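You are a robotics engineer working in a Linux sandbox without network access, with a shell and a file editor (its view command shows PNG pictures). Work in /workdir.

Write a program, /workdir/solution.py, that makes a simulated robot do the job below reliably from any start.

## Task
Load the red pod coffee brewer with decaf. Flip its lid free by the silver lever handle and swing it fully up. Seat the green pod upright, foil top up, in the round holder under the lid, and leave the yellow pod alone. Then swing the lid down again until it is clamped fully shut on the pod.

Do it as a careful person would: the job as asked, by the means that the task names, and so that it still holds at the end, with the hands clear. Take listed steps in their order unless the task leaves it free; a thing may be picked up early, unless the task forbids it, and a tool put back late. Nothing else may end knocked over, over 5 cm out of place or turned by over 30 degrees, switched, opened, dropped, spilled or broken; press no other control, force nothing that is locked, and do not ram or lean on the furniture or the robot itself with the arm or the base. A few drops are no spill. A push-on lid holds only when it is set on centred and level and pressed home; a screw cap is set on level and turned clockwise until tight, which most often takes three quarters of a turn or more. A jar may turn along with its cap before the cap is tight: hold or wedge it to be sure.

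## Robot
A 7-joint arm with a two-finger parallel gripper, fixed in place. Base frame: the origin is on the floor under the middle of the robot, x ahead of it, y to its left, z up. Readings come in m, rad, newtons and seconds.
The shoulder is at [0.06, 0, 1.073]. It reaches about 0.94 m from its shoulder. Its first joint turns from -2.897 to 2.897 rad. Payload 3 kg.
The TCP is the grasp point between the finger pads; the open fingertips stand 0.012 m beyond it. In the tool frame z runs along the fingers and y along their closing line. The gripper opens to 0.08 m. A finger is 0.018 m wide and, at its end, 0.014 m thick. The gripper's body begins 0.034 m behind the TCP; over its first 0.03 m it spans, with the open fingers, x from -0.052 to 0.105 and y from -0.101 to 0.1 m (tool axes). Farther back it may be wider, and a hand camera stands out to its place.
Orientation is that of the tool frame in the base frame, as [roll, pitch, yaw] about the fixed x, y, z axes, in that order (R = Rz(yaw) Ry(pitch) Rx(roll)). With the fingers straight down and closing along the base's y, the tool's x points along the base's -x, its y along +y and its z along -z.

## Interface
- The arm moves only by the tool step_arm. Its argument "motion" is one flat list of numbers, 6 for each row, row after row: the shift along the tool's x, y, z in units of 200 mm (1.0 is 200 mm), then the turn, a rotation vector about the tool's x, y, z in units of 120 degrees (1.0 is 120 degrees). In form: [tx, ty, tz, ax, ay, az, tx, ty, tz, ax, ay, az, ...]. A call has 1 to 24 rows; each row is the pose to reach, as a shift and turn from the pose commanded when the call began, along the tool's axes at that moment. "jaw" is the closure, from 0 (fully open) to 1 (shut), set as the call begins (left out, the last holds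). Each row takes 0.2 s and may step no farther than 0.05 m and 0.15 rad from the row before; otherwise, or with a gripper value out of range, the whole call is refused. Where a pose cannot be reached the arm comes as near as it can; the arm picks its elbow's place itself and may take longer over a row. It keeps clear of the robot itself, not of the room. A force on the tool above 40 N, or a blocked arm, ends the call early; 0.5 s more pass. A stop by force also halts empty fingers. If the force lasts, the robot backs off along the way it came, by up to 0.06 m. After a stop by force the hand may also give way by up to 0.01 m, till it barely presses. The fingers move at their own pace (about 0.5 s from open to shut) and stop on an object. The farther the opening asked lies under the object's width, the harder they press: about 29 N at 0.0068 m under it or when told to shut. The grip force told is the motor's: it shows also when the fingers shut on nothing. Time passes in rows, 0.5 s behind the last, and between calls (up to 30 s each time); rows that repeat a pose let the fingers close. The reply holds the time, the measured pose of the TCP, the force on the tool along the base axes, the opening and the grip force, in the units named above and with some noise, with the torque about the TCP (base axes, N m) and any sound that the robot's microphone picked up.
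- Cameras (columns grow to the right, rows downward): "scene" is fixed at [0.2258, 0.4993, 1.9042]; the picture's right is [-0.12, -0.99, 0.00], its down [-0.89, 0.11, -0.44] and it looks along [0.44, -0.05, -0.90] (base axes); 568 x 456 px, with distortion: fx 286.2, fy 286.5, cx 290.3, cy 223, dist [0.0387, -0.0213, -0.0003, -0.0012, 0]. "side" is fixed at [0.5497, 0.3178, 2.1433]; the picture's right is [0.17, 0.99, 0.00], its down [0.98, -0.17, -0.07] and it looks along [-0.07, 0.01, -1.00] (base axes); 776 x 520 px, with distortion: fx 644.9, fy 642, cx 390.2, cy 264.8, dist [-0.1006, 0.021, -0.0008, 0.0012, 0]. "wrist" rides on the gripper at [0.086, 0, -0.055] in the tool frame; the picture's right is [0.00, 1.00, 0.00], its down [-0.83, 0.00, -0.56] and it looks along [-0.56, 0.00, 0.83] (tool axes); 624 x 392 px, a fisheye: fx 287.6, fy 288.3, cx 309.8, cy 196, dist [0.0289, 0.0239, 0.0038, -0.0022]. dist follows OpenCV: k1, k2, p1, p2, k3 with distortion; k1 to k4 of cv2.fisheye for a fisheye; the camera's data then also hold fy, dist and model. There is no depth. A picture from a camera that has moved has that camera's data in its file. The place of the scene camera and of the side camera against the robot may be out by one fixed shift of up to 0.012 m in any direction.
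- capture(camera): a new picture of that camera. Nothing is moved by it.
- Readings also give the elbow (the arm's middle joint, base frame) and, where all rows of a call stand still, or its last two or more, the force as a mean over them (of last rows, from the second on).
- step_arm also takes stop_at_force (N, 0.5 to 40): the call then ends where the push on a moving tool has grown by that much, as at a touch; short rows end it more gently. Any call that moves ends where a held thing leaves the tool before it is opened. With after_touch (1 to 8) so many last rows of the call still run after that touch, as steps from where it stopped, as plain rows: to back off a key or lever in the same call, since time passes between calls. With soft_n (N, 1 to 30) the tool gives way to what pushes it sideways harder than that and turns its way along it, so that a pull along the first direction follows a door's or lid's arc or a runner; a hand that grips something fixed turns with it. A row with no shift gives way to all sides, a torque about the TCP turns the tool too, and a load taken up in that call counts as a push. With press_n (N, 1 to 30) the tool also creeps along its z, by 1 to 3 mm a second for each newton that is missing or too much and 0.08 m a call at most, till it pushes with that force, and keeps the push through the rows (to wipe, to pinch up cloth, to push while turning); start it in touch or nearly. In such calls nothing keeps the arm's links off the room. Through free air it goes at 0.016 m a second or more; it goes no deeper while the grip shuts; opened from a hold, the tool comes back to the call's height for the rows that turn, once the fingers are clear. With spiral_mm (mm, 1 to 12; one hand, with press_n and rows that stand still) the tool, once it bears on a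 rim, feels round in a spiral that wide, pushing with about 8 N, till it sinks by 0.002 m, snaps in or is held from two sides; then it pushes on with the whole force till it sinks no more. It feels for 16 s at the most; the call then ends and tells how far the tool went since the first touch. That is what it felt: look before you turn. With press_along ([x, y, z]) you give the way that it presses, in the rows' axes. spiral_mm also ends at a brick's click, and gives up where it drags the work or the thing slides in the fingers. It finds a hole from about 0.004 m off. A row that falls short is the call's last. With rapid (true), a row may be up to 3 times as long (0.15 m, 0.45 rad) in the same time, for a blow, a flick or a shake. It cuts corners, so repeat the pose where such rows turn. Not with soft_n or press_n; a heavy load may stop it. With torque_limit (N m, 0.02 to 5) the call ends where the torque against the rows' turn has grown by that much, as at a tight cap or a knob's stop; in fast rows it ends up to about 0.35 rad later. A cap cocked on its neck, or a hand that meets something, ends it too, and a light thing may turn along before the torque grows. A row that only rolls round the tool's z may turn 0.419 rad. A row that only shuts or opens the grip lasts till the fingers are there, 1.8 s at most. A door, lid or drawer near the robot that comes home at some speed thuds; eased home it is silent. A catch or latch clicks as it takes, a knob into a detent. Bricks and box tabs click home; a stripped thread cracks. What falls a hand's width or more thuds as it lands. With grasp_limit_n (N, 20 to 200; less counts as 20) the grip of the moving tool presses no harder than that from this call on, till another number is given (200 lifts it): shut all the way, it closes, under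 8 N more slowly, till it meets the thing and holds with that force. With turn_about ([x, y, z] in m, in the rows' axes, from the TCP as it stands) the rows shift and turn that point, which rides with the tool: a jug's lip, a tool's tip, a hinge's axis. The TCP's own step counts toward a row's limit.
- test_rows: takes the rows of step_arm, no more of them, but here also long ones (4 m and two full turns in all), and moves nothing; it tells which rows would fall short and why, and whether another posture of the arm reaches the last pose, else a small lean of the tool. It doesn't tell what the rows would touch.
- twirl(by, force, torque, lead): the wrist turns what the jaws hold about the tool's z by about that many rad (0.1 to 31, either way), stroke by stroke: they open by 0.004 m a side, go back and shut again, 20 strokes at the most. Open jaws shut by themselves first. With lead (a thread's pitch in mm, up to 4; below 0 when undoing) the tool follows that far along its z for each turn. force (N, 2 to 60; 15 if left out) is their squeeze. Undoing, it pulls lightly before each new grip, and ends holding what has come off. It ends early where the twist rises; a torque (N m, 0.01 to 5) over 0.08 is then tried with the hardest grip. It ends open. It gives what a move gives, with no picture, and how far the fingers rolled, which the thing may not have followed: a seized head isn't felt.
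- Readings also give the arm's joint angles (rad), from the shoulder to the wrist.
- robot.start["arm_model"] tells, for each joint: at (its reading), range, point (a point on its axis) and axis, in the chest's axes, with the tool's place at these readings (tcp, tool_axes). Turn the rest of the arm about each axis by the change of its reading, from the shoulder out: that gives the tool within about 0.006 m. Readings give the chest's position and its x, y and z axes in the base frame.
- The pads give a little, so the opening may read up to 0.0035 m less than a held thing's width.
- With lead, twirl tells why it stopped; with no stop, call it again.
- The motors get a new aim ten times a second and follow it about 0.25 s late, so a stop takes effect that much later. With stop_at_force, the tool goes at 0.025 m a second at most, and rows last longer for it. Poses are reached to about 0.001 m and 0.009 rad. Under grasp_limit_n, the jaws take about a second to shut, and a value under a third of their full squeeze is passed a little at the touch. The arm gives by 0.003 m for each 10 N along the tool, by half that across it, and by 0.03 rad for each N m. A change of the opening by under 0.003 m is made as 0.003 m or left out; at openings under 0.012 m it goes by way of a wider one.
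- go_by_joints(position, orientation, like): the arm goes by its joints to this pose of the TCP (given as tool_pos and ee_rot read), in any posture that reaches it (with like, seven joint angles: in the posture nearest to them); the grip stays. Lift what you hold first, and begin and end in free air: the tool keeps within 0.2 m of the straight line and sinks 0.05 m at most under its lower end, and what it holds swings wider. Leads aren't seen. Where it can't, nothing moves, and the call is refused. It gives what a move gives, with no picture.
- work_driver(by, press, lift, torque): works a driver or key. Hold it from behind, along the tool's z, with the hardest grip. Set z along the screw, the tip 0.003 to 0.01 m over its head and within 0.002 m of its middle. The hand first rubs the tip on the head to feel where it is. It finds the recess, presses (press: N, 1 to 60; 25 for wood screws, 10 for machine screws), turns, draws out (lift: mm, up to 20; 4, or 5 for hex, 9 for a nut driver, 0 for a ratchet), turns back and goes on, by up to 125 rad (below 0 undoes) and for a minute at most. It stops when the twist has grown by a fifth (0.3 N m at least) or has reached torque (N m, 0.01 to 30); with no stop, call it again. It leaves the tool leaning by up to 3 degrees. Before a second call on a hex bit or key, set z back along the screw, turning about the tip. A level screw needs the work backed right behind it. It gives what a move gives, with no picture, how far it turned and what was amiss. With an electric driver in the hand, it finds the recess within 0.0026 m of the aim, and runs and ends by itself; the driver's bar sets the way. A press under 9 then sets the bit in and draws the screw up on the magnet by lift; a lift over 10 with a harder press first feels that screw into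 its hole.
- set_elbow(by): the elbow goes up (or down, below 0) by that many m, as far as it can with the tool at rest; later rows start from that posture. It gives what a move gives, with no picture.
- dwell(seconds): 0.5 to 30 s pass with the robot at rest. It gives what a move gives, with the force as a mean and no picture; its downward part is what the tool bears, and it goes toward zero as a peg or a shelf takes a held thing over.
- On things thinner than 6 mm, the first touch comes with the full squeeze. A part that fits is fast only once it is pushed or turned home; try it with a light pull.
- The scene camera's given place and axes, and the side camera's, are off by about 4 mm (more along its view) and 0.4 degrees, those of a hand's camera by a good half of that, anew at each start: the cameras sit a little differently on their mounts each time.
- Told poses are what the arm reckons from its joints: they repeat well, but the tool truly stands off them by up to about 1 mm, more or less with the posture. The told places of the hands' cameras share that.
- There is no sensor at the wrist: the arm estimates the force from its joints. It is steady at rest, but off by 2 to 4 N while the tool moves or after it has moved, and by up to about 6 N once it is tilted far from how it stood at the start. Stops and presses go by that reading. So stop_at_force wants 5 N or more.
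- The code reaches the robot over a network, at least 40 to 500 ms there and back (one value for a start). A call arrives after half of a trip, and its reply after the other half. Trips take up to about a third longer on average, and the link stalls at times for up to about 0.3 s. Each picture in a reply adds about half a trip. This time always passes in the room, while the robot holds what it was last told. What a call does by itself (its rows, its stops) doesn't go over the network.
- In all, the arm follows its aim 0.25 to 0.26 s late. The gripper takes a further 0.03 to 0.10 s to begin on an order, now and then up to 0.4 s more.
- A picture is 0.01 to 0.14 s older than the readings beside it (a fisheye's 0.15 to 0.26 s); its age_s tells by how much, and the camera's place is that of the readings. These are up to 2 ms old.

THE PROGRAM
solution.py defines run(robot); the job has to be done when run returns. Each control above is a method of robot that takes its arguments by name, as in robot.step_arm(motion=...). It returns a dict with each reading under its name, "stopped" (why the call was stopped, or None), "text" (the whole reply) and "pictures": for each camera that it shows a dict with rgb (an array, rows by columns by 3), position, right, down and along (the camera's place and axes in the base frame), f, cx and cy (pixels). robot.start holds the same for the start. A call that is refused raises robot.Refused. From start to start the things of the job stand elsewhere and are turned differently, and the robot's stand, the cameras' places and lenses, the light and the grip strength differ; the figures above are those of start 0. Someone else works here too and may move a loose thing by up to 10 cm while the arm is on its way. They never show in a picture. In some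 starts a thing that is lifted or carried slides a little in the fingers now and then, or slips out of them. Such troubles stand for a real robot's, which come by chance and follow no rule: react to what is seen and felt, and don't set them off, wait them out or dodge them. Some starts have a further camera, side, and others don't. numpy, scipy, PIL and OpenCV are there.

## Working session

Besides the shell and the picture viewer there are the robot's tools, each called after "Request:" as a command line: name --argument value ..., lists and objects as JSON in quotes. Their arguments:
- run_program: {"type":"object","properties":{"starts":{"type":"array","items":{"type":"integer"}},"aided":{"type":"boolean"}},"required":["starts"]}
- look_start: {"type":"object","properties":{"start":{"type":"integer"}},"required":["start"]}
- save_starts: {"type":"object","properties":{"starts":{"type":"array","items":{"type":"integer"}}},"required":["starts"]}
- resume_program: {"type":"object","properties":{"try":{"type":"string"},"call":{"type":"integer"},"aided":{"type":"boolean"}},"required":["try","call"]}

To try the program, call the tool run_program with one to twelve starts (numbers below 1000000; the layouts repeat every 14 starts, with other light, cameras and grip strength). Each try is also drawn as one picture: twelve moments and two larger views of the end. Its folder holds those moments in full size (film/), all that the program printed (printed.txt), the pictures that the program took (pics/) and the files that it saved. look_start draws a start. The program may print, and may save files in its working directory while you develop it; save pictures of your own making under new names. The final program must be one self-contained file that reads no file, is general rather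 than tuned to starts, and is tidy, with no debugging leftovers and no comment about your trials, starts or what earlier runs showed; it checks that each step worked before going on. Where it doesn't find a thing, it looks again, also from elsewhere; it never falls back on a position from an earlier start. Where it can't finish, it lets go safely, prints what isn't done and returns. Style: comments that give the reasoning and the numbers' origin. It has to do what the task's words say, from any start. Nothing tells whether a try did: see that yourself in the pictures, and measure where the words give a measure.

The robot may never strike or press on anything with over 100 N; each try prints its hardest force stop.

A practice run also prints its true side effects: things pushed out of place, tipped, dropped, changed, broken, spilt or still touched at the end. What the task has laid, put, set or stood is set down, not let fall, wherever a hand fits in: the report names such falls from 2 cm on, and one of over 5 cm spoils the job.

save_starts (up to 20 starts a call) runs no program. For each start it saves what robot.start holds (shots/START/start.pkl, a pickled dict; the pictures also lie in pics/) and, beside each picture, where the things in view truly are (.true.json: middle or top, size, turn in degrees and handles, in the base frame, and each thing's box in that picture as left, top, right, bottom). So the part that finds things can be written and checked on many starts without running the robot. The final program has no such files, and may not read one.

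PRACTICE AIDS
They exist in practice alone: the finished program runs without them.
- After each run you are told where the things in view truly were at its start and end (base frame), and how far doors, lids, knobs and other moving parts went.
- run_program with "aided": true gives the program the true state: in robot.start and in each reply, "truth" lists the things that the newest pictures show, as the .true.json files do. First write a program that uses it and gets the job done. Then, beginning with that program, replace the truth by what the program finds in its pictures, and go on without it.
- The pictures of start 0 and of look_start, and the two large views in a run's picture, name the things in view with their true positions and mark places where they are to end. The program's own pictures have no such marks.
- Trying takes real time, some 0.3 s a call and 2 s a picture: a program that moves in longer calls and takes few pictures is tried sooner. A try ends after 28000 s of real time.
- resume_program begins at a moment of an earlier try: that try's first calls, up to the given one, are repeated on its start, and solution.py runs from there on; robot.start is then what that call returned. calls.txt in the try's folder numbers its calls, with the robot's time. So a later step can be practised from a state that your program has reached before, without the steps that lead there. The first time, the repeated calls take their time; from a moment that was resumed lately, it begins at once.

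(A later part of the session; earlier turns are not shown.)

```bash
cd /workdir; wc -l dev/main.py; sed -n 1,420p dev/main.py
```

```text
924 dev/main.py
"""Load the red pod brewer with the green (decaf) pod.

1. Find the brewer by its red silhouette, then measure it from four close views.
2. Take the silver handle and swing the lid up about its hinge, to the stop.
3. Find the green foil, carry the pod to the holder, lower it to the touch and look that it
   sits. A pod that was moved, slid in the fingers or fell is found and taken again.
4. Swing the lid down by the handle until the catch takes, and look that it is shut.

Lengths are in m, angles in degrees unless marked. All is planned in the brewer's frame: the
origin is on the worktop under the holder, x runs to the brewer's back, y to the left, z up.
The sizes of the brewer, the pods and the hand were measured in calibrated pictures.
"""
import copy
from collections import namedtuple

import cv2
import numpy as np
from scipy.optimize import least_squares
from scipy.spatial.transform import Rotation as Rot

UP = np.array([0.0, 0.0, 1.0])


class Trouble(Exception):
    """The job cannot go on safely."""


# ---------------------------------------------------------------------------------- shapes

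def unit(v):
    return v / np.linalg.norm(v, axis=-1, keepdims=True)


def turn(axes, *angles):
    return Rot.from_euler(axes, angles if len(angles) > 1 else angles[0], degrees=True).as_matrix()


def ring(front, back, half_width, z, squareness=2):
    """Points round a level superellipse: squareness 2 is an ellipse, more is boxier."""
    t = np.linspace(0, 2 * np.pi, 32, endpoint=False)
    c, s = (np.sign(f) * abs(f) ** (2 / squareness) for f in (np.cos(t), np.sin(t)))
    return np.c_[(front + back + (back - front) * c) / 2, half_width * s, np.full(len(t), z)]


def disc(radius, z):
    return ring(-radius, radius, radius, z)


def block(low, high, spacing=1.0):
    """A grid of points that fills a box; with the default spacing, just its corners."""
    ticks = [np.linspace(a, b, int(np.ceil((b - a) / spacing)) + 1) for a, b in zip(low, high)]
    return np.stack(np.meshgrid(*ticks), -1).reshape(-1, 3)


# The brewer, as convex solids: drip tray, column, head and the plate that bears the buttons.
BODY = [np.r_[ring(-0.067, 0.186, 0.088, 0, 3.5), ring(-0.067, 0.186, 0.088, 0.025, 3.5)],
        np.r_[ring(0.046, 0.182, 0.082, 0.02, 5), ring(0.046, 0.182, 0.082, 0.2, 5)],
        np.r_[ring(-0.051, 0.078, 0.077, 0.198, 3.5), ring(-0.054, 0.194, 0.088, 0.28, 3.5)],
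        block((0.078, -0.08, 0.28), (0.178, 0.08, 0.308))]
MIDDLE = np.array([0.05, 0, 0.2])  # about the centroid of its silhouette
BUTTONS = [np.r_[disc(0.009, 0.3096), disc(0.009, 0.3156)] + (0.1326, y, 0) for y in (-0.03, 0.03)]
LID = np.r_[block((-0.055, -0.067, 0.279), (0.0717, 0.067, 0.3247)),
            block((-0.052, -0.0694, 0.32), (0.0717, 0.0694, 0.3247)),
            block((-0.051, -0.0684, 0.32), (0.0707, 0.0684, 0.3269)),
            block((-0.049, -0.0664, 0.32), (0.0687, 0.0664, 0.3277))]  # with its rounded edge
HINGE = np.array([0.074, 0, 0.326])
BAR = np.array([-0.084, 0, 0.3])  # middle of the handle's bar, lid shut
BAR_WIDTH = 0.0116
LID_OPEN = 95
HOLDER_RIM = disc(0.0311, 0.2993)
HOLDER_FLOOR = 0.281
WORKTOP = 0.9  # the usual height of a worktop: only a first guess, the fit measures it

# A pod, from the middle of its foil.
POD_HEIGHT = 0.041
POD_RADIUS = 0.0235
FOIL = disc(0.0226, 0)
CUP = np.r_[disc(0.017, -0.042), disc(0.0214, -0.004)]
POD = np.r_[disc(0.017, -0.042), disc(0.0222, 0)]  # the thin flange hardly shows from the side
LYING = 80  # lean of a pod on its side: 90 less the taper from flange to foot

# How a pod can rest: foil's height, lean, whether that is known exactly, and the x and y range.
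COUNTER = (-0.42, -0.22), (0.2, 0.42)
TRAY = (-0.07, -0.09), (0.04, 0.09)
DECK = (-0.06, -0.09), (0.06, 0.09)
STANDING = [(POD_HEIGHT, 0, True, COUNTER), (0.025 + POD_HEIGHT, 0, False, TRAY),
            (HOLDER_FLOOR + POD_HEIGHT, 0, False, DECK)]
FALLEN = [(POD_RADIUS, LYING, True, COUNTER), (0, 180, True, COUNTER),
          (0.025 + POD_RADIUS, LYING, False, TRAY), (0.305, LYING, False, DECK),
          (0.325, 35, False, DECK)]

# What the hand must keep out of while the lid is up, as boxes.
WINDOW = -0.17
KEEP_OUT = [((-9, -9, -9), (9, 9, 0)),                      # worktop
            ((-9, -9, -9), (9, WINDOW, 9)),                 # window side of the corner
            ((0.07, -9, 0), (9, 9, 0.2)),                   # jar and cord along the wall
            ((-0.067, -0.088, 0), (0.2, 0.088, 0.025)),     # drip tray
            ((0.046, -0.088, 0), (0.3, 0.088, 0.28)),       # column and tank
            ((-0.056, -0.088, 0.195), (0.2, 0.088, 0.28)),  # head
            ((-0.03, -0.03, 0.28), (0.03, 0.03, 0.301)),    # holder
            ((0.06, -0.088, 0.28), (0.2, 0.088, 0.5)),      # raised lid, buttons behind it
            ((0.032, 0.06, 0.35), (0.1, 0.07, 0.46)),       # the lid's side and front walls
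            ((0.032, -0.07, 0.35), (0.1, -0.06, 0.46)),
            ((0.04, -0.07, 0.44), (0.1, 0.07, 0.46))]

# Openings. For the handle, the inner finger has to fit between the bar and the lid.
FOR_HANDLE, OFF_HANDLE, FOR_POD, OFF_POD = 0.024, 0.036, 0.068, 0.062
GRIP_N = 20  # the gentlest squeeze there is: the pod is a thin cup

# The hand as points in the tool frame: a pad when shut; fingers, links, palm, camera and wrist.
PAD = block((-0.0088, -0.0002, -0.004), (0.0088, 0.009, 0.011))
FINGER = np.r_[block((-0.009, 0.034, -0.012), (0.009, 0.048, 0.012), 0.02),
               block((-0.012, 0.04, -0.034), (0.012, 0.07, -0.014), 0.02)]
HAND = np.r_[FINGER, FINGER * (1, -1, 1),
             block((-0.032, -0.101, -0.1), (0.032, 0.101, -0.034), 0.03),
             block((-0.052, -0.025, -0.08), (0.105, 0.025, -0.034), 0.025),
             block((-0.045, -0.045, -0.27), (0.045, 0.045, -0.1), 0.045)]

TILT_RANGE = (-35, 30)  # beyond these, palm or camera reach the worktop before the pod does
GRIP_DEPTH = 0.006  # the flange lies on the pads and the fingertips stay over the holder's rim
HOVER = 0.065  # so high over a grasp, a held pod passes over a standing one
CRUISE = 0.36  # height for turning the hand, where the wrist is well bent
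FRONT = -0.17  # from this x on the hand can rise past the brewer's head at any heading


def attitude(heading, tilt, roll=0):
    """Fingers down, leant by tilt towards the heading; without roll the camera trails."""
    return turn('ZY', heading, -tilt) @ np.diag([-1.0, 1, -1]) @ turn('Z', roll)


def pose(x, y, z, heading, tilt, roll=0):
    return np.array([x, y, z], float), attitude(heading, tilt, roll)


def with_lid(points, angle):
    """Where points of the shut lid are when it is raised by this angle."""
    return (points - HINGE) @ turn('Y', angle).T + HINGE


# Three rolls and two tilts let the fit tell the camera's mounting error from the brewer's place.
BREWER_VIEWS = [pose(-0.06, 0, 0.45, 0, 10), pose(-0.07, 0.02, 0.44, 0, 12, -70),
                pose(-0.07, -0.02, 0.44, 0, 12, 90), pose(-0.12, 0, 0.41, 0, 45, 90)]
LID_VIEW = pose(-0.12, 0, 0.5, 0, 20, 90)  # clear of the lid at every angle
HOLDER_VIEW = (-0.045, 0, 0.425), 0, 15  # position, heading, tilt
# The worktop from three sides, because the fingers, the brewer and the jar hide parts of it.
COUNTER_VIEWS = [((-0.22, 0.15, 0.36), 0, -10), ((-0.18, 0.22, 0.38), -90, 0),
                 ((-0.2, 0.03, 0.38), 80, -10)]
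EASY_REACH = 0.68  # from shoulder to holder, level; farther out those views straighten the elbow


# ---------------------------------------------------------------------------------- seeing

class View:
    """A picture with its camera. Each colour is a mask, and a level that falls across its edge;
    the levels are linear in the channels, so that blur does not shift an edge."""

    def __init__(self, picture):
        self.eye = np.array(picture['position'], float)
        self.axes = np.array([picture[k] for k in ('right', 'down', 'along')], float)
        self.focal = np.array([picture['f'], picture.get('fy', picture['f'])])
        self.centre = np.array([picture['cx'], picture['cy']])
        self.dist = np.array(picture.get('dist', [0] * 5), float)
        self.fisheye = picture.get('model') == 'fisheye'
        r, g, b = cv2.split(cv2.GaussianBlur(picture['rgb'].astype(np.float32), (0, 0), 0.8))
        total = r + g + b + 20  # the 20 keeps the grain of dark areas from counting as colour
        hue = (r + b - 2 * g) / total  # brewer 0.3 to 0.5, greys 0, green foil -0.4
        # A pod's cup is only 0.03 warmer than the worktop, less than a colour cast can make,
        # so its warmth is taken against the median of its surroundings.
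        coded = np.clip(128 + 500 * (g - b) / total, 0, 255).round().astype(np.uint8)
        warmth = g - b - total * (cv2.medianBlur(coded, 201).astype(np.float32) - 128) / 500
        bright = np.percentile(total, 90)
        colours = {'red': (hue > 0.18, 0.5 * r - g),
                   'not red': (hue < 0.18, g - 0.5 * r),
                   'cream': (cv2.blur(warmth, (3, 3)) > 0.008 * (total + bright), warmth),
                   'green': (hue < -0.11, g - r),
                   'yellow': (((r - b) / total > 0.26) & (g > 0.55 * r), r - b),
                   'dark': (total < 0.35 * bright, -g),
                   'pale': ((hue < 0.1) & (g > 0.3 * np.percentile(g, 90)), g)}
        self.colours = {k: (mask.astype(np.uint8), level) for k, (mask, level) in colours.items()}

    def within(self, place, mount=np.zeros(6)):
        """This view in the frame at place (x, y, z, yaw), with the camera's mounting error
        (shift, and turn in rad, along its own axes) put right."""
        view, frame = copy.copy(self), turn('Z', place[3])
        view.eye = (self.eye + mount[:3] @ self.axes - place[:3]) @ frame
        view.axes = Rot.from_rotvec(mount[3:]).as_matrix().T @ self.axes @ frame
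        return view

    def project(self, points):
        x, y, z = ((np.atleast_2d(points) - self.eye) @ self.axes.T).T
        k = self.dist
        if self.fisheye:
            r = np.hypot(x, y) + 1e-12
            t = np.arctan2(r, z)
            scale = t * np.polyval([*k[3::-1], 1], t * t) / r
            flat = np.c_[x * scale, y * scale]
        else:
            a, b = x / z, y / z
            q = a * a + b * b
            scale = np.polyval([k[4], k[1], k[0], 1], q)
            flat = np.c_[a * scale + 2 * k[2] * a * b + k[3] * (q + 2 * a * a),
                         b * scale + 2 * k[3] * a * b + k[2] * (q + 2 * b * b)]
        return flat * self.focal + self.centre

    def ray(self, pixel):
        flat = np.zeros(2)
        for _ in range(8):
            t = np.linalg.norm(flat) if self.fisheye else 0
            ray = np.r_[flat * np.sinc(t / np.pi), np.cos(t)] @ self.axes
            flat += (pixel - self.project(self.eye + ray)[0]) / self.focal
        return ray

    def blobs(self, colour, least_area):
        """Convex outline and central ray of each patch of a colour that lies below the camera."""
        mask = cv2.morphologyEx(self.colours[colour][0], cv2.MORPH_CLOSE, np.ones((5, 5), np.uint8))
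        for patch in cv2.findContours(mask, cv2.RETR_EXTERNAL, cv2.CHAIN_APPROX_SIMPLE)[0]:
            hull = cv2.convexHull(patch).astype(np.float32)
            m = cv2.moments(hull)
            if m['m00'] >= least_area:
                ray = self.ray(np.array([m['m10'], m['m01']]) / m['m00'])
                if ray[2] < -0.1:
                    yield hull, ray

    def red_overlap(self, solids):
        """Intersection over union of the solids' silhouette and the red of the picture."""
        red = self.colours['red'][0]
        drawn = np.zeros_like(red)
        for solid in solids:
            if (unit(solid - self.eye) @ self.axes[2]).min() > 0.3:  # else far out of the picture
                corners = np.round(16 * self.project(solid)).astype(np.int32)
                cv2.fillConvexPoly(drawn, cv2.convexHull(corners), 1, shift=4)
        return cv2.countNonZero(drawn & red) / (cv2.countNonZero(drawn | red) + 1)


OUTLINE_POINTS = 64


def outline(eye, solid):
    """Points spread evenly along a convex solid's outline, as weights of its corners."""
    rays = solid - eye
    ahead = unit(rays.mean(0))
    side = unit(np.cross(ahead, np.eye(3)[np.argmin(abs(ahead))]))
    flat = rays @ np.c_[side, np.cross(ahead, side)] / (rays @ ahead)[:, None]
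    hull = cv2.convexHull(flat.astype(np.float32), returnPoints=False).ravel()
    hull = np.r_[hull, hull[0]]
    length = np.r_[0, np.cumsum(np.linalg.norm(np.diff(flat[hull], axis=0), axis=1))]
    spots = np.linspace(0, length[-1], OUTLINE_POINTS, endpoint=False)
    corner, share = np.divmod(np.interp(spots, length, np.arange(len(hull))), 1)
    picks = np.eye(len(solid))[hull]
    corner, share = corner.astype(int), share[:, None]
    return picks[corner] * (1 - share) + picks[corner + 1] * share


def find_edges(view, solid, colour, reach):
    """Search across the outline, within reach pixels, for the place where the colour ends."""
    weights = outline(view.eye, solid)
    pixels = view.project(weights @ solid)
    outward = unit(np.roll(pixels, -1, 0) - np.roll(pixels, 1, 0))[:, ::-1] * (1, -1)
    steps = np.arange(-reach - 3, reach + 3.1, 0.5)
    spots = (pixels[:, None] + steps[:, None] * outward[:, None]).astype(np.float32)
    mask, level = (cv2.remap(m, spots, None, cv2.INTER_LINEAR, borderMode=cv2.BORDER_REPLICATE)
                   for m in view.colours[colour])
    # At an edge the colour is there 3 px inside and gone 3 px outside, and the level falls most.
    ends = (mask[:, :-12] > mask[:, 12:]) & ((spots >= 0) & (
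        spots < view.colours[colour][0].shape[::-1])).all((1, 2))[:, None]
    fall = level[:, 4:-8] - level[:, 8:-4]
    best = np.clip(np.argmax(fall * ends, 1), 1, fall.shape[1] - 2)
    row = np.arange(len(best))
    before, peak, after = (fall[row, best + k] for k in (-1, 0, 1))
    found = ends[row, best] & (peak > 3) & (peak >= before) & (peak > after)
    shift = steps[best + 6] + 0.25 * (before - after) / np.where(found, before - 2 * peak + after, 1)
    return weights[found], outward[found], (pixels + shift[:, None] * outward)[found]


def fit_outlines(model, guess, spread, reaches):
    """Adjust the numbers of a model, which gives (view, solid, colour) for each part, until the
    outlines lie on the pictures' edges. spread is how far each guess may be out. Also returns,
    for each part, the share of its outline that has an edge within 1.5 px."""
    guess = values = np.array(guess, float)
    for reach in reaches:
        edges = [find_edges(*part, reach) for part in model(values)]

        def gaps(x):
            return [((view.project(weights @ solid) - seen) * outward).sum(1)
                    for (view, solid, _), (weights, outward, seen) in zip(model(x), edges)]

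        def misfit(x):
            # Far edges count less. The half is there because neighbours share their errors.
            gap = np.concatenate(gaps(x))
            return np.r_[0.5 * gap / (1 + (4 * gap / reach) ** 2) ** 0.25, (x - guess) / spread]

        values = least_squares(misfit, values, x_scale=spread, max_nfev=12).x
    return values, np.array([(abs(gap) < 1.5).sum() / OUTLINE_POINTS for gap in gaps(values)])


def brewer_overlap(views, place):
    return np.mean([view.within(place).red_overlap(BODY + [LID]) for view in views])


def fit_silhouette(views, place, steps):
    """Shift and turn the brewer, in ever finer steps, while its silhouettes match better."""
    best = brewer_overlap(views, place)
    for step in steps:
        moves = np.diag([step, step, step, 600 * step])  # a turn that shifts its ends as far
        moves = np.r_[moves, -moves]
        for _ in range(15):
            scores = [brewer_overlap(views, place + move) for move in moves]
            if max(scores) <= best:
                break
            best, place = max(scores), place + moves[np.argmax(scores)]
    return best, place


def spot_brewer(views):
    """The brewer's rough place in the base frame, or None. It is tried behind every large red
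    patch, with its front turned more or less to the robot."""
    guesses = []
    for view in views:
        for _, ray in view.blobs('red', 400):
            middle = view.eye + ray * (WORKTOP + MIDDLE[2] - view.eye[2]) / ray[2]
            bearing = np.degrees(np.arctan2(middle[1], middle[0]))
            if 0.3 < np.hypot(*middle[:2]) < 1.2:
                guesses += [np.r_[middle - turn('Z', yaw) @ MIDDLE, yaw]
                            for yaw in bearing + np.array([-60, -30, 0, 30, 60])]
    guesses.sort(key=lambda place: -brewer_overlap(views, place))
    fits = [fit_silhouette(views, place, (0.02, 0.01)) for place in guesses[:3]]
    if fits:
        place = max(fits, key=lambda fit: fit[0])[1]
        if max(brewer_overlap([view], place) for view in views) > 0.5:
            return place
    return None


class Pod(namedtuple('Pod', 'top axis')):
    """The middle of a pod's foil, and the direction from its foot to its foil."""

    @property
    def lean(self):
        return np.degrees(np.arccos(np.clip(self.axis[2], -1, 1)))

    @property
    def facing(self):
        return np.degrees(np.arctan2(self.axis[1], self.axis[0]))

    @property
    def upright(self):
        return self.lean < 12

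    @property
    def grip(self):
        """Where the TCP takes it: by the flange, unless that lies on the worktop."""
        return np.maximum(self.top - GRIP_DEPTH * self.axis, (-9, -9, POD_RADIUS))

    def agrees(self, other):
        return np.linalg.norm(self.top - other.top) < 0.015 and self.axis @ other.axis > 0.97


def find_pods(view, colour, solid, rests):
    """Pods whose foil, or whole body, shows in this colour; the likeliest first. Each patch is
    compared with every way that a pod can rest, and must then have the right edge most of the
    way round."""
    guesses, fits = [], []
    for hull, ray in view.blobs(colour, 60):
        for height, lean, exact, (low, high) in rests:
            matches = []
            for facing in range(0, 360, 15) if lean % 180 else [0]:
                axes = turn('ZY', facing, lean)
                middle = axes @ solid.mean(0)
                distance = (height + middle[2] - view.eye[2]) / ray[2]
                top = view.eye + distance * ray - middle
                hidden = solid is FOIL and axes[:, 2] @ ray > -0.1
                if distance > 0 and not hidden and (low < top[:2]).all() and (top[:2] < high).all():
                    rim = cv2.convexHull(view.project(solid @ axes.T + top).astype(np.float32))
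                    both = cv2.intersectConvexConvex(hull, rim)[0]
                    either = cv2.contourArea(hull) + cv2.contourArea(rim) - both
                    matches.append((both / either, top, axes, exact))
            guesses += sorted(matches, key=lambda guess: guess[0])[-1:]
    for match, top, axes, exact in sorted(guesses, key=lambda guess: -guess[0])[:4]:
        if match > 0.6:
            height, tip = (0.0007, 0.02) if exact else (0.004, 0.15)
            x, shares = fit_outlines(
                lambda x: [(view, Rot.from_rotvec(x[3:]).apply(solid @ axes.T) + x[:3], colour)],
                np.r_[top, 0, 0, 0], np.array([0.02, 0.02, height, tip, tip, 0.3]), (9, 5, 3))
            pod = Pod(x[:3], Rot.from_rotvec(x[3:]).apply(axes[:, 2]))
            if shares[0] > 0.6:
                # A slanted view cannot tell two leans apart; standing is the likelier.
                fits.append((shares[0] + match + 0.15 * pod.upright, pod))
    return [pod for _, pod in sorted(fits, key=lambda fit: -fit[0])]


# ---------------------------------------------------------------------------------- moving

def rows_along(start, way, step=0.035, angle=0.13):
    """Poses from start through the way's poses, at most step (m) and angle (rad) apart."""
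    rows = []
    for (p, a), (q, b) in zip([start] + way, way):
        twist = Rot.from_matrix(a.T @ b).as_rotvec()
        n = int(np.ceil(max(np.linalg.norm(q - p) / step, np.linalg.norm(twist) / angle, 1)))
        rows += [(p + (q - p) * f, a @ Rot.from_rotvec(twist * f).as_matrix())
                 for f in np.arange(1, n + 1) / n]
    return rows


def wrist_heading(heading):
    """The same heading, in the range through which the last joint can turn the hand."""
    return (heading + 135) % 360 - 135


class Arm:
    """The robot, with poses (position, axes) in the frame at self.place (x, y, z, yaw)."""

    def __init__(self, robot):
        self.robot, self.reply, self.place = robot, robot.start, np.zeros(4)
        self.heard_click = False
        model = robot.start['arm_model']
        chest = np.array(robot.start['chest position'])
        axes = np.array(robot.start['chest axes'])
        self.rest, self.limits = np.array(model['at']), np.array(model['range'])
        self.joints = list(zip(chest + model['point'] @ axes, unit(model['axis'] @ axes)))
        self.tool = chest + model['tcp'] @ axes, (model['tool_axes'] @ axes).T
```

```bash
cd /workdir; sed -n 420,924p dev/main.py
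```

```text
        self.tool = chest + model['tcp'] @ axes, (model['tool_axes'] @ axes).T

    def local(self, position, axes=np.eye(3)):
        frame = turn('Z', self.place[3])
        return (position - self.place[:3]) @ frame, frame.T @ axes

    @property
    def pose(self):
        axes = Rot.from_euler('xyz', self.reply['ee_rot']).as_matrix()
        return self.local(np.array(self.reply['tool_pos']), axes)

    @property
    def shoulder(self):
        return self.local(self.joints[0][0])[0]

    @property
    def width(self):
        return self.reply['gripper_width']

    def send(self, motion, **options):
        self.reply = self.robot.step_arm(motion=np.ravel(motion).tolist(), **options)
        self.heard_click |= any('heard' in line and 'click' in line
                                for line in self.reply['text'].splitlines())

    def move(self, way, step=0.035, opening=None, **options):
        """Go along the way; True if its end was reached. Two rows of rest follow, so that the arm
        has settled for a picture, and the measured pose is the one that the next rows count from."""
        if opening is not None:
            options['jaw'] = 1 - opening / 0.08
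        rows = rows_along(self.pose, way, step)
        while rows:
            (position, axes), motion = self.pose, []
            for p, a in rows[:22]:
                twist = Rot.from_matrix(axes.T @ a).as_rotvec(degrees=True)
                motion.append(np.r_[(p - position) @ axes / 0.2, twist / 120])
            self.send(motion + motion[-1:] * 2, **options)
            if self.reply['stopped'] or np.linalg.norm(self.pose[0] - p) > 0.01:
                return False
            rows = rows[22:]
        return True

    def travel(self, way, **options):
        """A move through free air, which nothing should stop."""
        if not self.move(way, **options):
            raise Trouble('the arm did not get through: %s' % (self.reply['stopped'] or 'out of reach'))

    def grip(self, opening):
        self.send(np.zeros((4, 6)), jaw=1 - opening / 0.08, grasp_limit_n=GRIP_N)

    def swing(self, position, heading, tilt):
        """The way to a pose that turns the hand the way round that its last joint allows."""
        start, axes = self.pose
        now = np.r_[start, wrist_heading(np.degrees(np.arctan2(-axes[1, 0], -axes[0, 0]))),
                    np.degrees(np.arcsin(-axes[2, 0]))]
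        goal = np.r_[position, wrist_heading(heading), tilt]
        n = 1 + int(abs(goal[3] - now[3]) / 45)
        return [pose(*values) for values in np.linspace(now, goal, n + 1)[1:]]

    def chain(self, angles):
        """The tool's pose, the joints' places and the Jacobian at these joint angles."""
        rotation, shift = self.local(np.zeros(3))[::-1]
        points, axes = [], []
        for (point, axis), change in zip(self.joints, angles - self.rest):
            points.append(rotation @ point + shift)
            axes.append(rotation @ axis)
            rotation = rotation @ cv2.Rodrigues(axis * change)[0]
            shift = points[-1] - rotation @ point
        position, points = rotation @ self.tool[0] + shift, np.array(points)
        jacobian = np.c_[np.cross(axes, position - points), axes].T
        return position, rotation @ self.tool[1], points, jacobian

    def rehearse(self, rows):
        """Follow the rows with the least joint motion, as the robot does. Returns the least room
        to a joint's limit (rad), and between the elbow or wrist and the window (m)."""
        angles, to_limit, to_window = np.array(self.reply['joint angles']), np.inf, np.inf
        for p, a in rows:
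            for _ in range(3):
                position, axes, points, jacobian = self.chain(angles)
                error = np.r_[p - position, Rot.from_matrix(a @ axes.T).as_rotvec()]
                angles = angles + jacobian.T @ np.linalg.solve(
                    jacobian @ jacobian.T + 1e-4 * np.eye(6), error)
            if np.linalg.norm(error) > 0.005:
                return -1, -1
            to_limit = min(to_limit, *(angles - self.limits[:, 0]), *(self.limits[:, 1] - angles))
            to_window = min(to_window, points[3:, 1].min() - WINDOW - 0.1)  # links are that thick
        return to_limit, to_window


Route = namedtuple('Route', 'down goal up heading tilt')


# ---------------------------------------------------------------------------------- the job

class Job:
    def __init__(self, robot):
        self.robot, self.arm = robot, Arm(robot)
        self.mount = np.zeros(6)  # the wrist camera's mounting error
        self.yellow = None
        self.holding = None

    def picture(self, camera='wrist'):
        return View(self.robot.capture(camera=camera)['pictures'][camera])

    def look(self):
        return self.picture().within(self.arm.place, self.mount)

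    @property
    def stretch(self):
        """By how much the brewer stands beyond easy reach."""
        return max(np.hypot(*self.arm.shoulder[:2]) - EASY_REACH, 0)

    def nearer(self, position, *attitude):
        """A viewpoint, drawn back into easy reach."""
        return (np.subtract(position, (self.stretch, 0, 0)), *attitude)

    def at_handle(self, angle, back=0.004):
        """The grasp with the handle's bar across the middle of the pads. The round bar rolls
        between them, so the hand keeps nearly one attitude: more tilt straightens the wrist,
        less meets the raised lid. At the top, 10 degrees more give 3 cm more reach."""
        gain = np.interp(self.stretch, (0.04, 0.08), (10, 20))
        axes = attitude(0, 45 + gain * angle / LID_OPEN, 90)
        return with_lid(BAR, angle) - back * axes[:, 2], axes

    @property
    def pod_tilt(self):
        """The hand leans back at the holder to clear the raised lid; more, if it has to stretch."""
        return np.interp(self.stretch, (0.05, 0.08), (22, TILT_RANGE[1]))

    # ------------------------------------------------------------------ the brewer

    def find_brewer(self):
        arm = self.arm
        views = [View(picture) for picture in self.robot.start['pictures'].values()]
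        place, here = spot_brewer(views), arm.pose[0]
        for heading in (0, 50, 100, -50, -100):
            if place is not None:
                break
            arm.travel(arm.swing(here, heading, 10))
            views = [self.picture('scene'), self.picture()]
            place = spot_brewer(views)
        if place is None:
            raise Trouble('no red brewer in sight')

        # Its turn is still unsure, so look from the robot's side of it, where there is room
        # whatever that turn is. The hand gets there before it turns, as it may start by a wall.
        middle = place[:3] + turn('Z', place[3]) @ MIDDLE
        away = (middle - arm.shoulder)[:2]
        here = np.r_[middle[:2] - 0.33 * unit(away), place[2] + 0.48]
        arm.travel([(here, arm.pose[1])])
        arm.travel(arm.swing(here, np.degrees(np.arctan2(away[1], away[0])), 15))
        views.append(self.picture())
        place = spot_brewer(views)
        if place is None or brewer_overlap(views[-1:], place) < 0.6:
            raise Trouble('the red thing does not look like the brewer')
        arm.place = place
        if not (self.measure_brewer(views[-1:]) or self.measure_brewer([])):
            raise Trouble('the brewer could not be measured')

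    def measure_brewer(self, earlier):
        """Fit the buttons and the shut lid's edges. The hand's own pads are fitted along with
        them, since they show how far the camera sits off its told place."""
        arm, rough, views, hands = self.arm, self.arm.place, [], []
        for viewpoint in BREWER_VIEWS:
            arm.travel([self.nearer(*viewpoint)], opening=0.08)
            views.append(self.picture())
            position, axes = arm.pose
            hands.append([((PAD + (0, arm.width / 2, 0)) * (1, side, 1)) @ axes.T + position
                          for side in (-1, 1)])
        arm.place = fit_silhouette(earlier + views, rough, (0.008, 0.004, 0.002, 0.001))[1]

        def model(x):
            parts = []
            for view, pads in zip(views, hands):
                seen, own = view.within(x[:4], x[4:]), view.within(rough, x[4:])
                parts += [(seen, LID, 'red')] + [(seen, button, 'not red') for button in BUTTONS]
                parts += [(own, pad, 'dark') for pad in pads]
            return parts

        # The hand's camera is said to be off by about 2 mm and 0.2 degrees.
        spread = np.array([0.02] * 3 + [5] + [0.002] * 3 + [0.0035] * 3)
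        x, shares = fit_outlines(model, np.r_[arm.place, np.zeros(6)], spread, (12, 8, 5, 3))
        shares = shares.reshape(len(views), -1)
        # Most of the lid's outline is red against red, and shows no edge.
        if shares[:, 0].mean() < 0.1 or np.median(shares[:, 1:3]) < 0.35:
            arm.travel([self.nearer(*LID_VIEW)])
            return False
        arm.place, self.mount = x[:4], x[4:]
        return True

    # ------------------------------------------------------------------ the lid

    def lid_angle(self):
        """Measure the lid. The brewer stands loose and may have slid, so its place is fitted anew
        by the buttons, which show until the lid is about half up."""
        arm = self.arm
        arm.travel([self.nearer(*LID_VIEW)])
        view = self.picture()
        seen = view.within(arm.place, self.mount)
        rough = max(range(0, LID_OPEN + 4, 2),
                    key=lambda angle: seen.red_overlap(BODY + [with_lid(LID, angle)]))
        marks, slide = (BUTTONS, 0.005) if rough < 50 else ([], 0.0002)

        def model(x):
            seen = view.within(arm.place + (x[1], x[2], 0, x[3]), self.mount)
            return [(seen, with_lid(LID, x[0]), 'red')] + [(seen, m, 'not red') for m in marks]

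        spread = np.array([10, slide, slide, 100 * slide])
        x, shares = fit_outlines(model, [rough, 0, 0, 0], spread, (18, 12, 6, 3))
        if shares[0] < 0.12:
            raise Trouble('the lid is not where it should be')
        arm.place = arm.place + (x[1], x[2], 0, x[3])
        return x[0]

    def swing_lid(self, start, near, beyond, force):
        """Take the handle at the angle start, swing it to near, then feel on towards beyond until
        it resists with this force. Lets go, and returns the angle reached, or None."""
        arm, reached = self.arm, None

        def arc(first, last, pace):
            count = 2 + int(abs(last - first) / pace)
            return [self.at_handle(angle) for angle in np.linspace(first, last, count)[1:]]

        def angle_held():
            return min(np.arange(-5, LID_OPEN + 8, 0.25),
                       key=lambda angle: np.linalg.norm(self.at_handle(angle)[0] - arm.pose[0]))

        # The closing fingers draw the lid to the hand's line, which it cannot reach beyond its
        # stop: gripped there, the bar would sit at the back of the pads and roll off them.
        start = min(start, LID_OPEN - 2)
        arm.travel([self.at_handle(start, 0.05)], opening=FOR_HANDLE)
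        self.holding = 'handle'
        if arm.move([self.at_handle(start)], step=0.01, stop_at_force=10):
            arm.grip(0)
            # A free lid needs about 5 N; the guard keeps a blocked one from being forced.
            if abs(arm.width - BAR_WIDTH) < 0.004:
                if arm.move(arc(start, near, 3), stop_at_force=20):
                    arm.move(arc(near, beyond, 1), stop_at_force=force)
                if abs(arm.width - BAR_WIDTH) < 0.004:
                    reached = angle_held()
        self.let_go_of_handle()
        return reached

    def let_go_of_handle(self):
        """As soon as the inner finger has room, open wider, so that no pad can hook the bar."""
        self.arm.grip(FOR_HANDLE)
        position, axes = self.arm.pose
        self.holding = None
        self.arm.travel([(position - 0.008 * axes[:, 2], axes)])
        self.arm.travel([(position - 0.05 * axes[:, 2], axes)], step=0.015, opening=OFF_HANDLE)

    def open_lid(self, angle):
        for _ in range(3):
            reached = self.swing_lid(angle, max(angle, LID_OPEN - 4), LID_OPEN + 3, 7)
            angle = self.lid_angle()
            # It may settle back by 2 or 3 degrees once it is let go.
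            if reached is not None and reached > LID_OPEN - 2 and angle > LID_OPEN - 6:
                print('The lid is up, at %.1f degrees.' % angle)
                return
            if angle < 3:
                self.measure_brewer([])
        raise Trouble('the lid did not go fully up')

    def shut_lid(self):
        angle = self.lid_angle()
        for force in (12, 18, 24):
            self.arm.heard_click = False
            reached = self.swing_lid(angle, min(angle, 5), -2.5, force)
            angle = self.lid_angle()
            # Without the click it counts as shut only if a harder push moves it no farther.
            if reached is not None and angle < 1.5 and (self.arm.heard_click or force > 12):
                print('The lid is shut, at %.1f degrees.' % angle)
                return
        raise Trouble('the lid did not clamp shut')

    # ------------------------------------------------------------------ the pod

    def clearance(self, rows):
        """The least distance between the hand and anything but the green pod along these rows."""
        points = np.concatenate([HAND @ axes.T + position for position, axes in rows])
        shoulder = self.arm.shoulder
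        boxes = KEEP_OUT + [(shoulder - (0.09, 0.09, 9), shoulder + 0.09)]  # the robot's own foot
        gaps = [np.maximum(low - points, points - high).max(1).min() for low, high in boxes]
        if self.yellow is not None:
            offsets = points - self.yellow.top
            gaps.append(np.maximum(np.hypot(*offsets.T[:2]) - POD_RADIUS, offsets[:, 2]).min())
        return min(gaps)

    def plan(self, options):
        """The best route among options (position, heading, tilt, drawback). A route turns the hand
        at cruising height, comes down in front of the brewer and goes on level to over its goal."""
        best, best_score = None, -np.inf
        for position, heading, tilt, drawback in options:
            axes, hover = attitude(heading, tilt), position + HOVER * UP
            low = np.r_[min(hover[0], FRONT), hover[1:]]
            high = np.r_[low[:2], max(low[2], CRUISE)]
            down = self.arm.swing(high, heading, tilt) + [(low, axes), (hover, axes)]
            rows = rows_along(self.arm.pose, down + [(position, axes)])
            room = self.clearance(rows)
            # Room counts up to 2 cm, a joint's up to 0.25 rad, the elbow's up to 10 cm.
            score = min(room / 0.02, 1) - abs(wrist_heading(heading)) / 360 - drawback
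            if room < 0.001 or score + 1 < best_score:
                continue
            to_limit, to_window = self.arm.rehearse(rows)
            score += min(to_limit / 0.25, 1) / 2 + min(to_window / 0.1, 1) / 2
            if to_limit > 0 and to_window > 0 and score > best_score:
                up = [(hover, axes), (low, axes), (high, axes)]
                best, best_score = Route(down, (position, axes), up, heading, tilt), score
        if best is None:
            raise Trouble('there is no room for the hand at the pod')
        return best

    def see_pods(self):
        """The green pod, or None. A fallen one may hide its foil: then it is the cup that is not
        the yellow pod's, and its foil is checked once it stands again."""
        view = self.look()
        self.yellow = (find_pods(view, 'yellow', FOIL, STANDING[:1]) + [self.yellow])[0]
        pods = find_pods(view, 'green', FOIL, STANDING + FALLEN)
        if not pods and self.yellow is not None:
            pods = [pod for pod in find_pods(view, 'cream', POD, FALLEN)
                    if np.hypot(*(pod.grip - self.yellow.top)[:2]) > 0.04]
        return pods[0] if pods else None

    def search(self):
        for viewpoint in COUNTER_VIEWS + [self.nearer(*HOLDER_VIEW)] + COUNTER_VIEWS[:1]:
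            self.arm.travel(self.arm.swing(*viewpoint), opening=FOR_POD)
            pod = self.see_pods()
            if pod is not None:
                return pod
        raise Trouble('the green pod is nowhere in sight')

    def measure_holder(self):
        """Centre the frame on the holder's rim, in case the brewer has slid under the pull."""
        for back in (0, 0.02):
            position, heading, tilt = self.nearer(*HOLDER_VIEW)
            self.arm.travel(self.arm.swing(np.subtract(position, (back, 0, 0)), heading, tilt),
                            opening=FOR_POD)
            view = self.look()
            x, shares = fit_outlines(lambda x: [(view, HOLDER_RIM + np.r_[x, 0], 'not red')],
                                     [0, 0], np.array([0.01, 0.01]), (16, 8, 4, 3))
            if shares[0] > 0.25:
                shift = turn('Z', self.arm.place[3]) @ np.r_[x, 0]
                self.arm.place = self.arm.place + np.r_[shift, 0]
                return
        raise Trouble('the holder is not to be seen')

    def holds_pod(self):
        """The pod is from 34 mm wide at its foot to 47 mm at its flange."""
        if not 0.03 < self.arm.width < 0.05:
            self.holding = None
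        return self.holding == 'pod'

    def carry(self, way, **options):
        """Move with the pod. False if it is lost; the hand has then gone on along the way."""
        for goal in way:
            if not self.arm.move([goal], step=0.025, **options):
                self.arm.grip(0)
                if self.holds_pod():
                    raise Trouble('the arm was stopped: %s' % self.arm.reply['stopped'])
                print('The pod has slipped out of the fingers.')
                self.arm.travel([goal], opening=FOR_POD)
        return self.holds_pod()

    def pick_up(self, pod, route):
        """Take the pod to cruising height, after a last look from just over it: someone may have
        moved it. If it is not as planned, it is left, and returned as it was seen."""
        arm = self.arm
        arm.travel(route.down, opening=FOR_POD)
        now = self.see_pods()
        if now is None or not pod.agrees(now) or self.clearance([(now.grip, route.goal[1])]) < 0:
            print('The pod is not as it was seen before.')
            arm.travel(route.up)
            return now
        if arm.move([(now.grip, route.goal[1])], step=0.01, stop_at_force=7):
            arm.grip(0)
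            self.holding = 'pod'
            if self.holds_pod():
                self.carry(route.up)
                return None
            arm.grip(FOR_POD)
        arm.travel(route.up, step=0.025)
        return None

    def stand_up(self, pod):
        """Turn a fallen pod about the line between the pads and set it on the worktop. It rights
        itself from any lean under 36 degrees, where its middle is over the edge of its foot.
        One that stood on its foil falls on its side, and needs a second turn."""
        def tilts(heading, tilt):
            """The hand's tilt that would set the pod upright, and the nearest that it can take."""
            way = np.cos(np.radians(heading - pod.facing)) if pod.lean < 135 else -np.sign(tilt)
            return tilt + way * pod.lean, np.clip(tilt + way * pod.lean, *TILT_RANGE)

        headings = (pod.facing, pod.facing + 180) if pod.lean < 135 else range(-90, 181, 45)
        route = self.plan((pod.grip, heading, tilt, np.ptp(tilts(heading, tilt)) / 20)
                          for heading in headings for tilt in range(-40, 31, 5) if tilt)
        seen = self.pick_up(pod, route)
        if self.holding:
            self.put_down(tilts(route.heading, route.tilt)[1])
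        return seen

    def put_down(self, tilt):
        """Set the held pod on a free spot of the worktop in front of the brewer."""
        spots = [np.array([x, y, POD_HEIGHT - GRIP_DEPTH]) for x in (-0.17, -0.22) for y in (0.1, 0.2)]
        route = self.plan((spot, heading, tilt, 0) for spot in spots
                          if self.yellow is None or np.linalg.norm(spot - self.yellow.top) > 0.1
                          for heading in (0, -45, 45, -90, 90, 135, 180))
        if self.carry(route.down):
            position, axes = route.goal
            self.arm.move([(position - 0.012 * UP, axes)], step=0.005, stop_at_force=6)
        self.arm.grip(FOR_POD)
        self.holding = None
        self.arm.travel(route.up, step=0.025)

    def pod_in_hand(self):
        """How the pod hangs, seen against the red deck: its foot's middle from the TCP, and its
        pitch. It may have slid; where the picture shows no clear change, it hangs as gripped."""
        view, top = self.look(), self.arm.pose[0] + GRIP_DEPTH * UP
        x, shares = fit_outlines(lambda x: [(view, CUP @ turn('Y', x[3]).T + top + x[:3], 'pale')],
                                 np.zeros(4), np.array([0.005, 0.002, 0.005, 8]), (30, 12, 6, 3))
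        foot = (GRIP_DEPTH - POD_HEIGHT) * UP
        seen = GRIP_DEPTH * UP + x[:3] - POD_HEIGHT * turn('Y', x[3])[:, 2]
        if shares[0] < 0.3 or np.linalg.norm(seen - foot) < 0.003:
            return foot, 0
        print('The pod has slid by %.0f mm in the fingers.' % (1000 * np.linalg.norm(seen - foot)))
        return seen, x[3]

    def seat(self):
        """Carry the held pod to the holder and set it on the holder's floor. Returns what is then
        seen of it, or None."""
        arm, floor = self.arm, HOLDER_FLOOR * UP
        over = floor + 0.09 * UP  # a pod that has slid by 2 cm still passes over the rim
        way = arm.swing((FRONT, 0.05, over[2]), 0, self.pod_tilt) + [pose(*over, 0, self.pod_tilt)]
        if not self.carry(way):
            return None
        for force in (5, 7, 9):  # the force reading wanders, so a touch may be false
            foot, pitch = self.pod_in_hand()
            righted = turn('Y', -np.clip(pitch, -15, 4))  # more would bring the palm to the lid
            goal, axes = floor - righted @ foot, righted @ attitude(0, self.pod_tilt)
            if not self.carry([(goal + 0.03 * UP, axes)]):
                break
            arm.move([(goal - 0.008 * UP, axes)], step=0.004, stop_at_force=force)
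            if not self.holds_pod() or arm.pose[0][2] < goal[2] + 0.006:
                break
            if not self.carry(way[-1:]):
                break
        else:
            arm.travel([pose(FRONT, 0.05, over[2], 0, self.pod_tilt)])
            self.put_down(self.pod_tilt)
            return None
        arm.grip(OFF_POD)
        self.holding = None
        arm.travel([(np.r_[arm.pose[0][:2], over[2]], arm.pose[1])], step=0.015)
        arm.travel(arm.swing(*self.nearer(*HOLDER_VIEW)), opening=FOR_POD)
        return self.see_pods()

    def seated(self, pod):
        """The cup has 7 mm of play in the holder; on its rim it would stand 2 cm higher."""
        offset = pod.top - (HOLDER_FLOOR + POD_HEIGHT) * UP
        return np.hypot(*offset[:2]) < 0.006 and abs(offset[2]) < 0.005 and pod.lean < 8

    def load_pod(self):
        self.measure_holder()
        pod = None
        for _ in range(12):
            pod = pod or self.search()
            if self.seated(pod):
                print('The pod is seated, %.1f mm off centre.' % (1000 * np.hypot(*pod.top[:2])))
                return
            if not pod.upright:
                print('The pod leans by %.0f degrees.' % pod.lean)
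                pod = self.stand_up(pod)
                continue
            route = self.plan((pod.grip, heading, self.pod_tilt, 0)
                              for heading in sorted(range(-120, 211, 15), key=abs))
            pod = self.pick_up(pod, route)
            if self.holding:
                pod = self.seat()
        raise Trouble('the pod could not be seated')

    def let_go(self):
        """Leave things safe: the handle released, a held pod set down."""
        if self.holding == 'handle':
            self.let_go_of_handle()
        elif self.holding == 'pod':
            position, axes = self.arm.pose
            lifted = position + 0.03 * UP
            clear = np.r_[min(lifted[0], FRONT), lifted[1:]]
            self.arm.travel([(lifted, axes), (clear, axes), (np.r_[clear[:2], CRUISE], axes)])
            self.put_down(self.pod_tilt)


def run(robot):
    job = Job(robot)
    steps = [('finding the brewer', job.find_brewer), ('raising the lid', lambda: job.open_lid(0)),
             ('seating the green pod', job.load_pod), ('shutting the lid', job.shut_lid)]
    for done, (_, step) in enumerate(steps):
        try:
            step()
        except (Trouble, robot.Refused) as why:
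            print('Not done: %s (%s).' % (', '.join(name for name, _ in steps[done:]), why))
            try:
                job.let_go()
            except (Trouble, robot.Refused) as why:
                print('The hand could not get clear (%s).' % why)
            return
    print('The brewer is loaded with the decaf pod and shut.')
```

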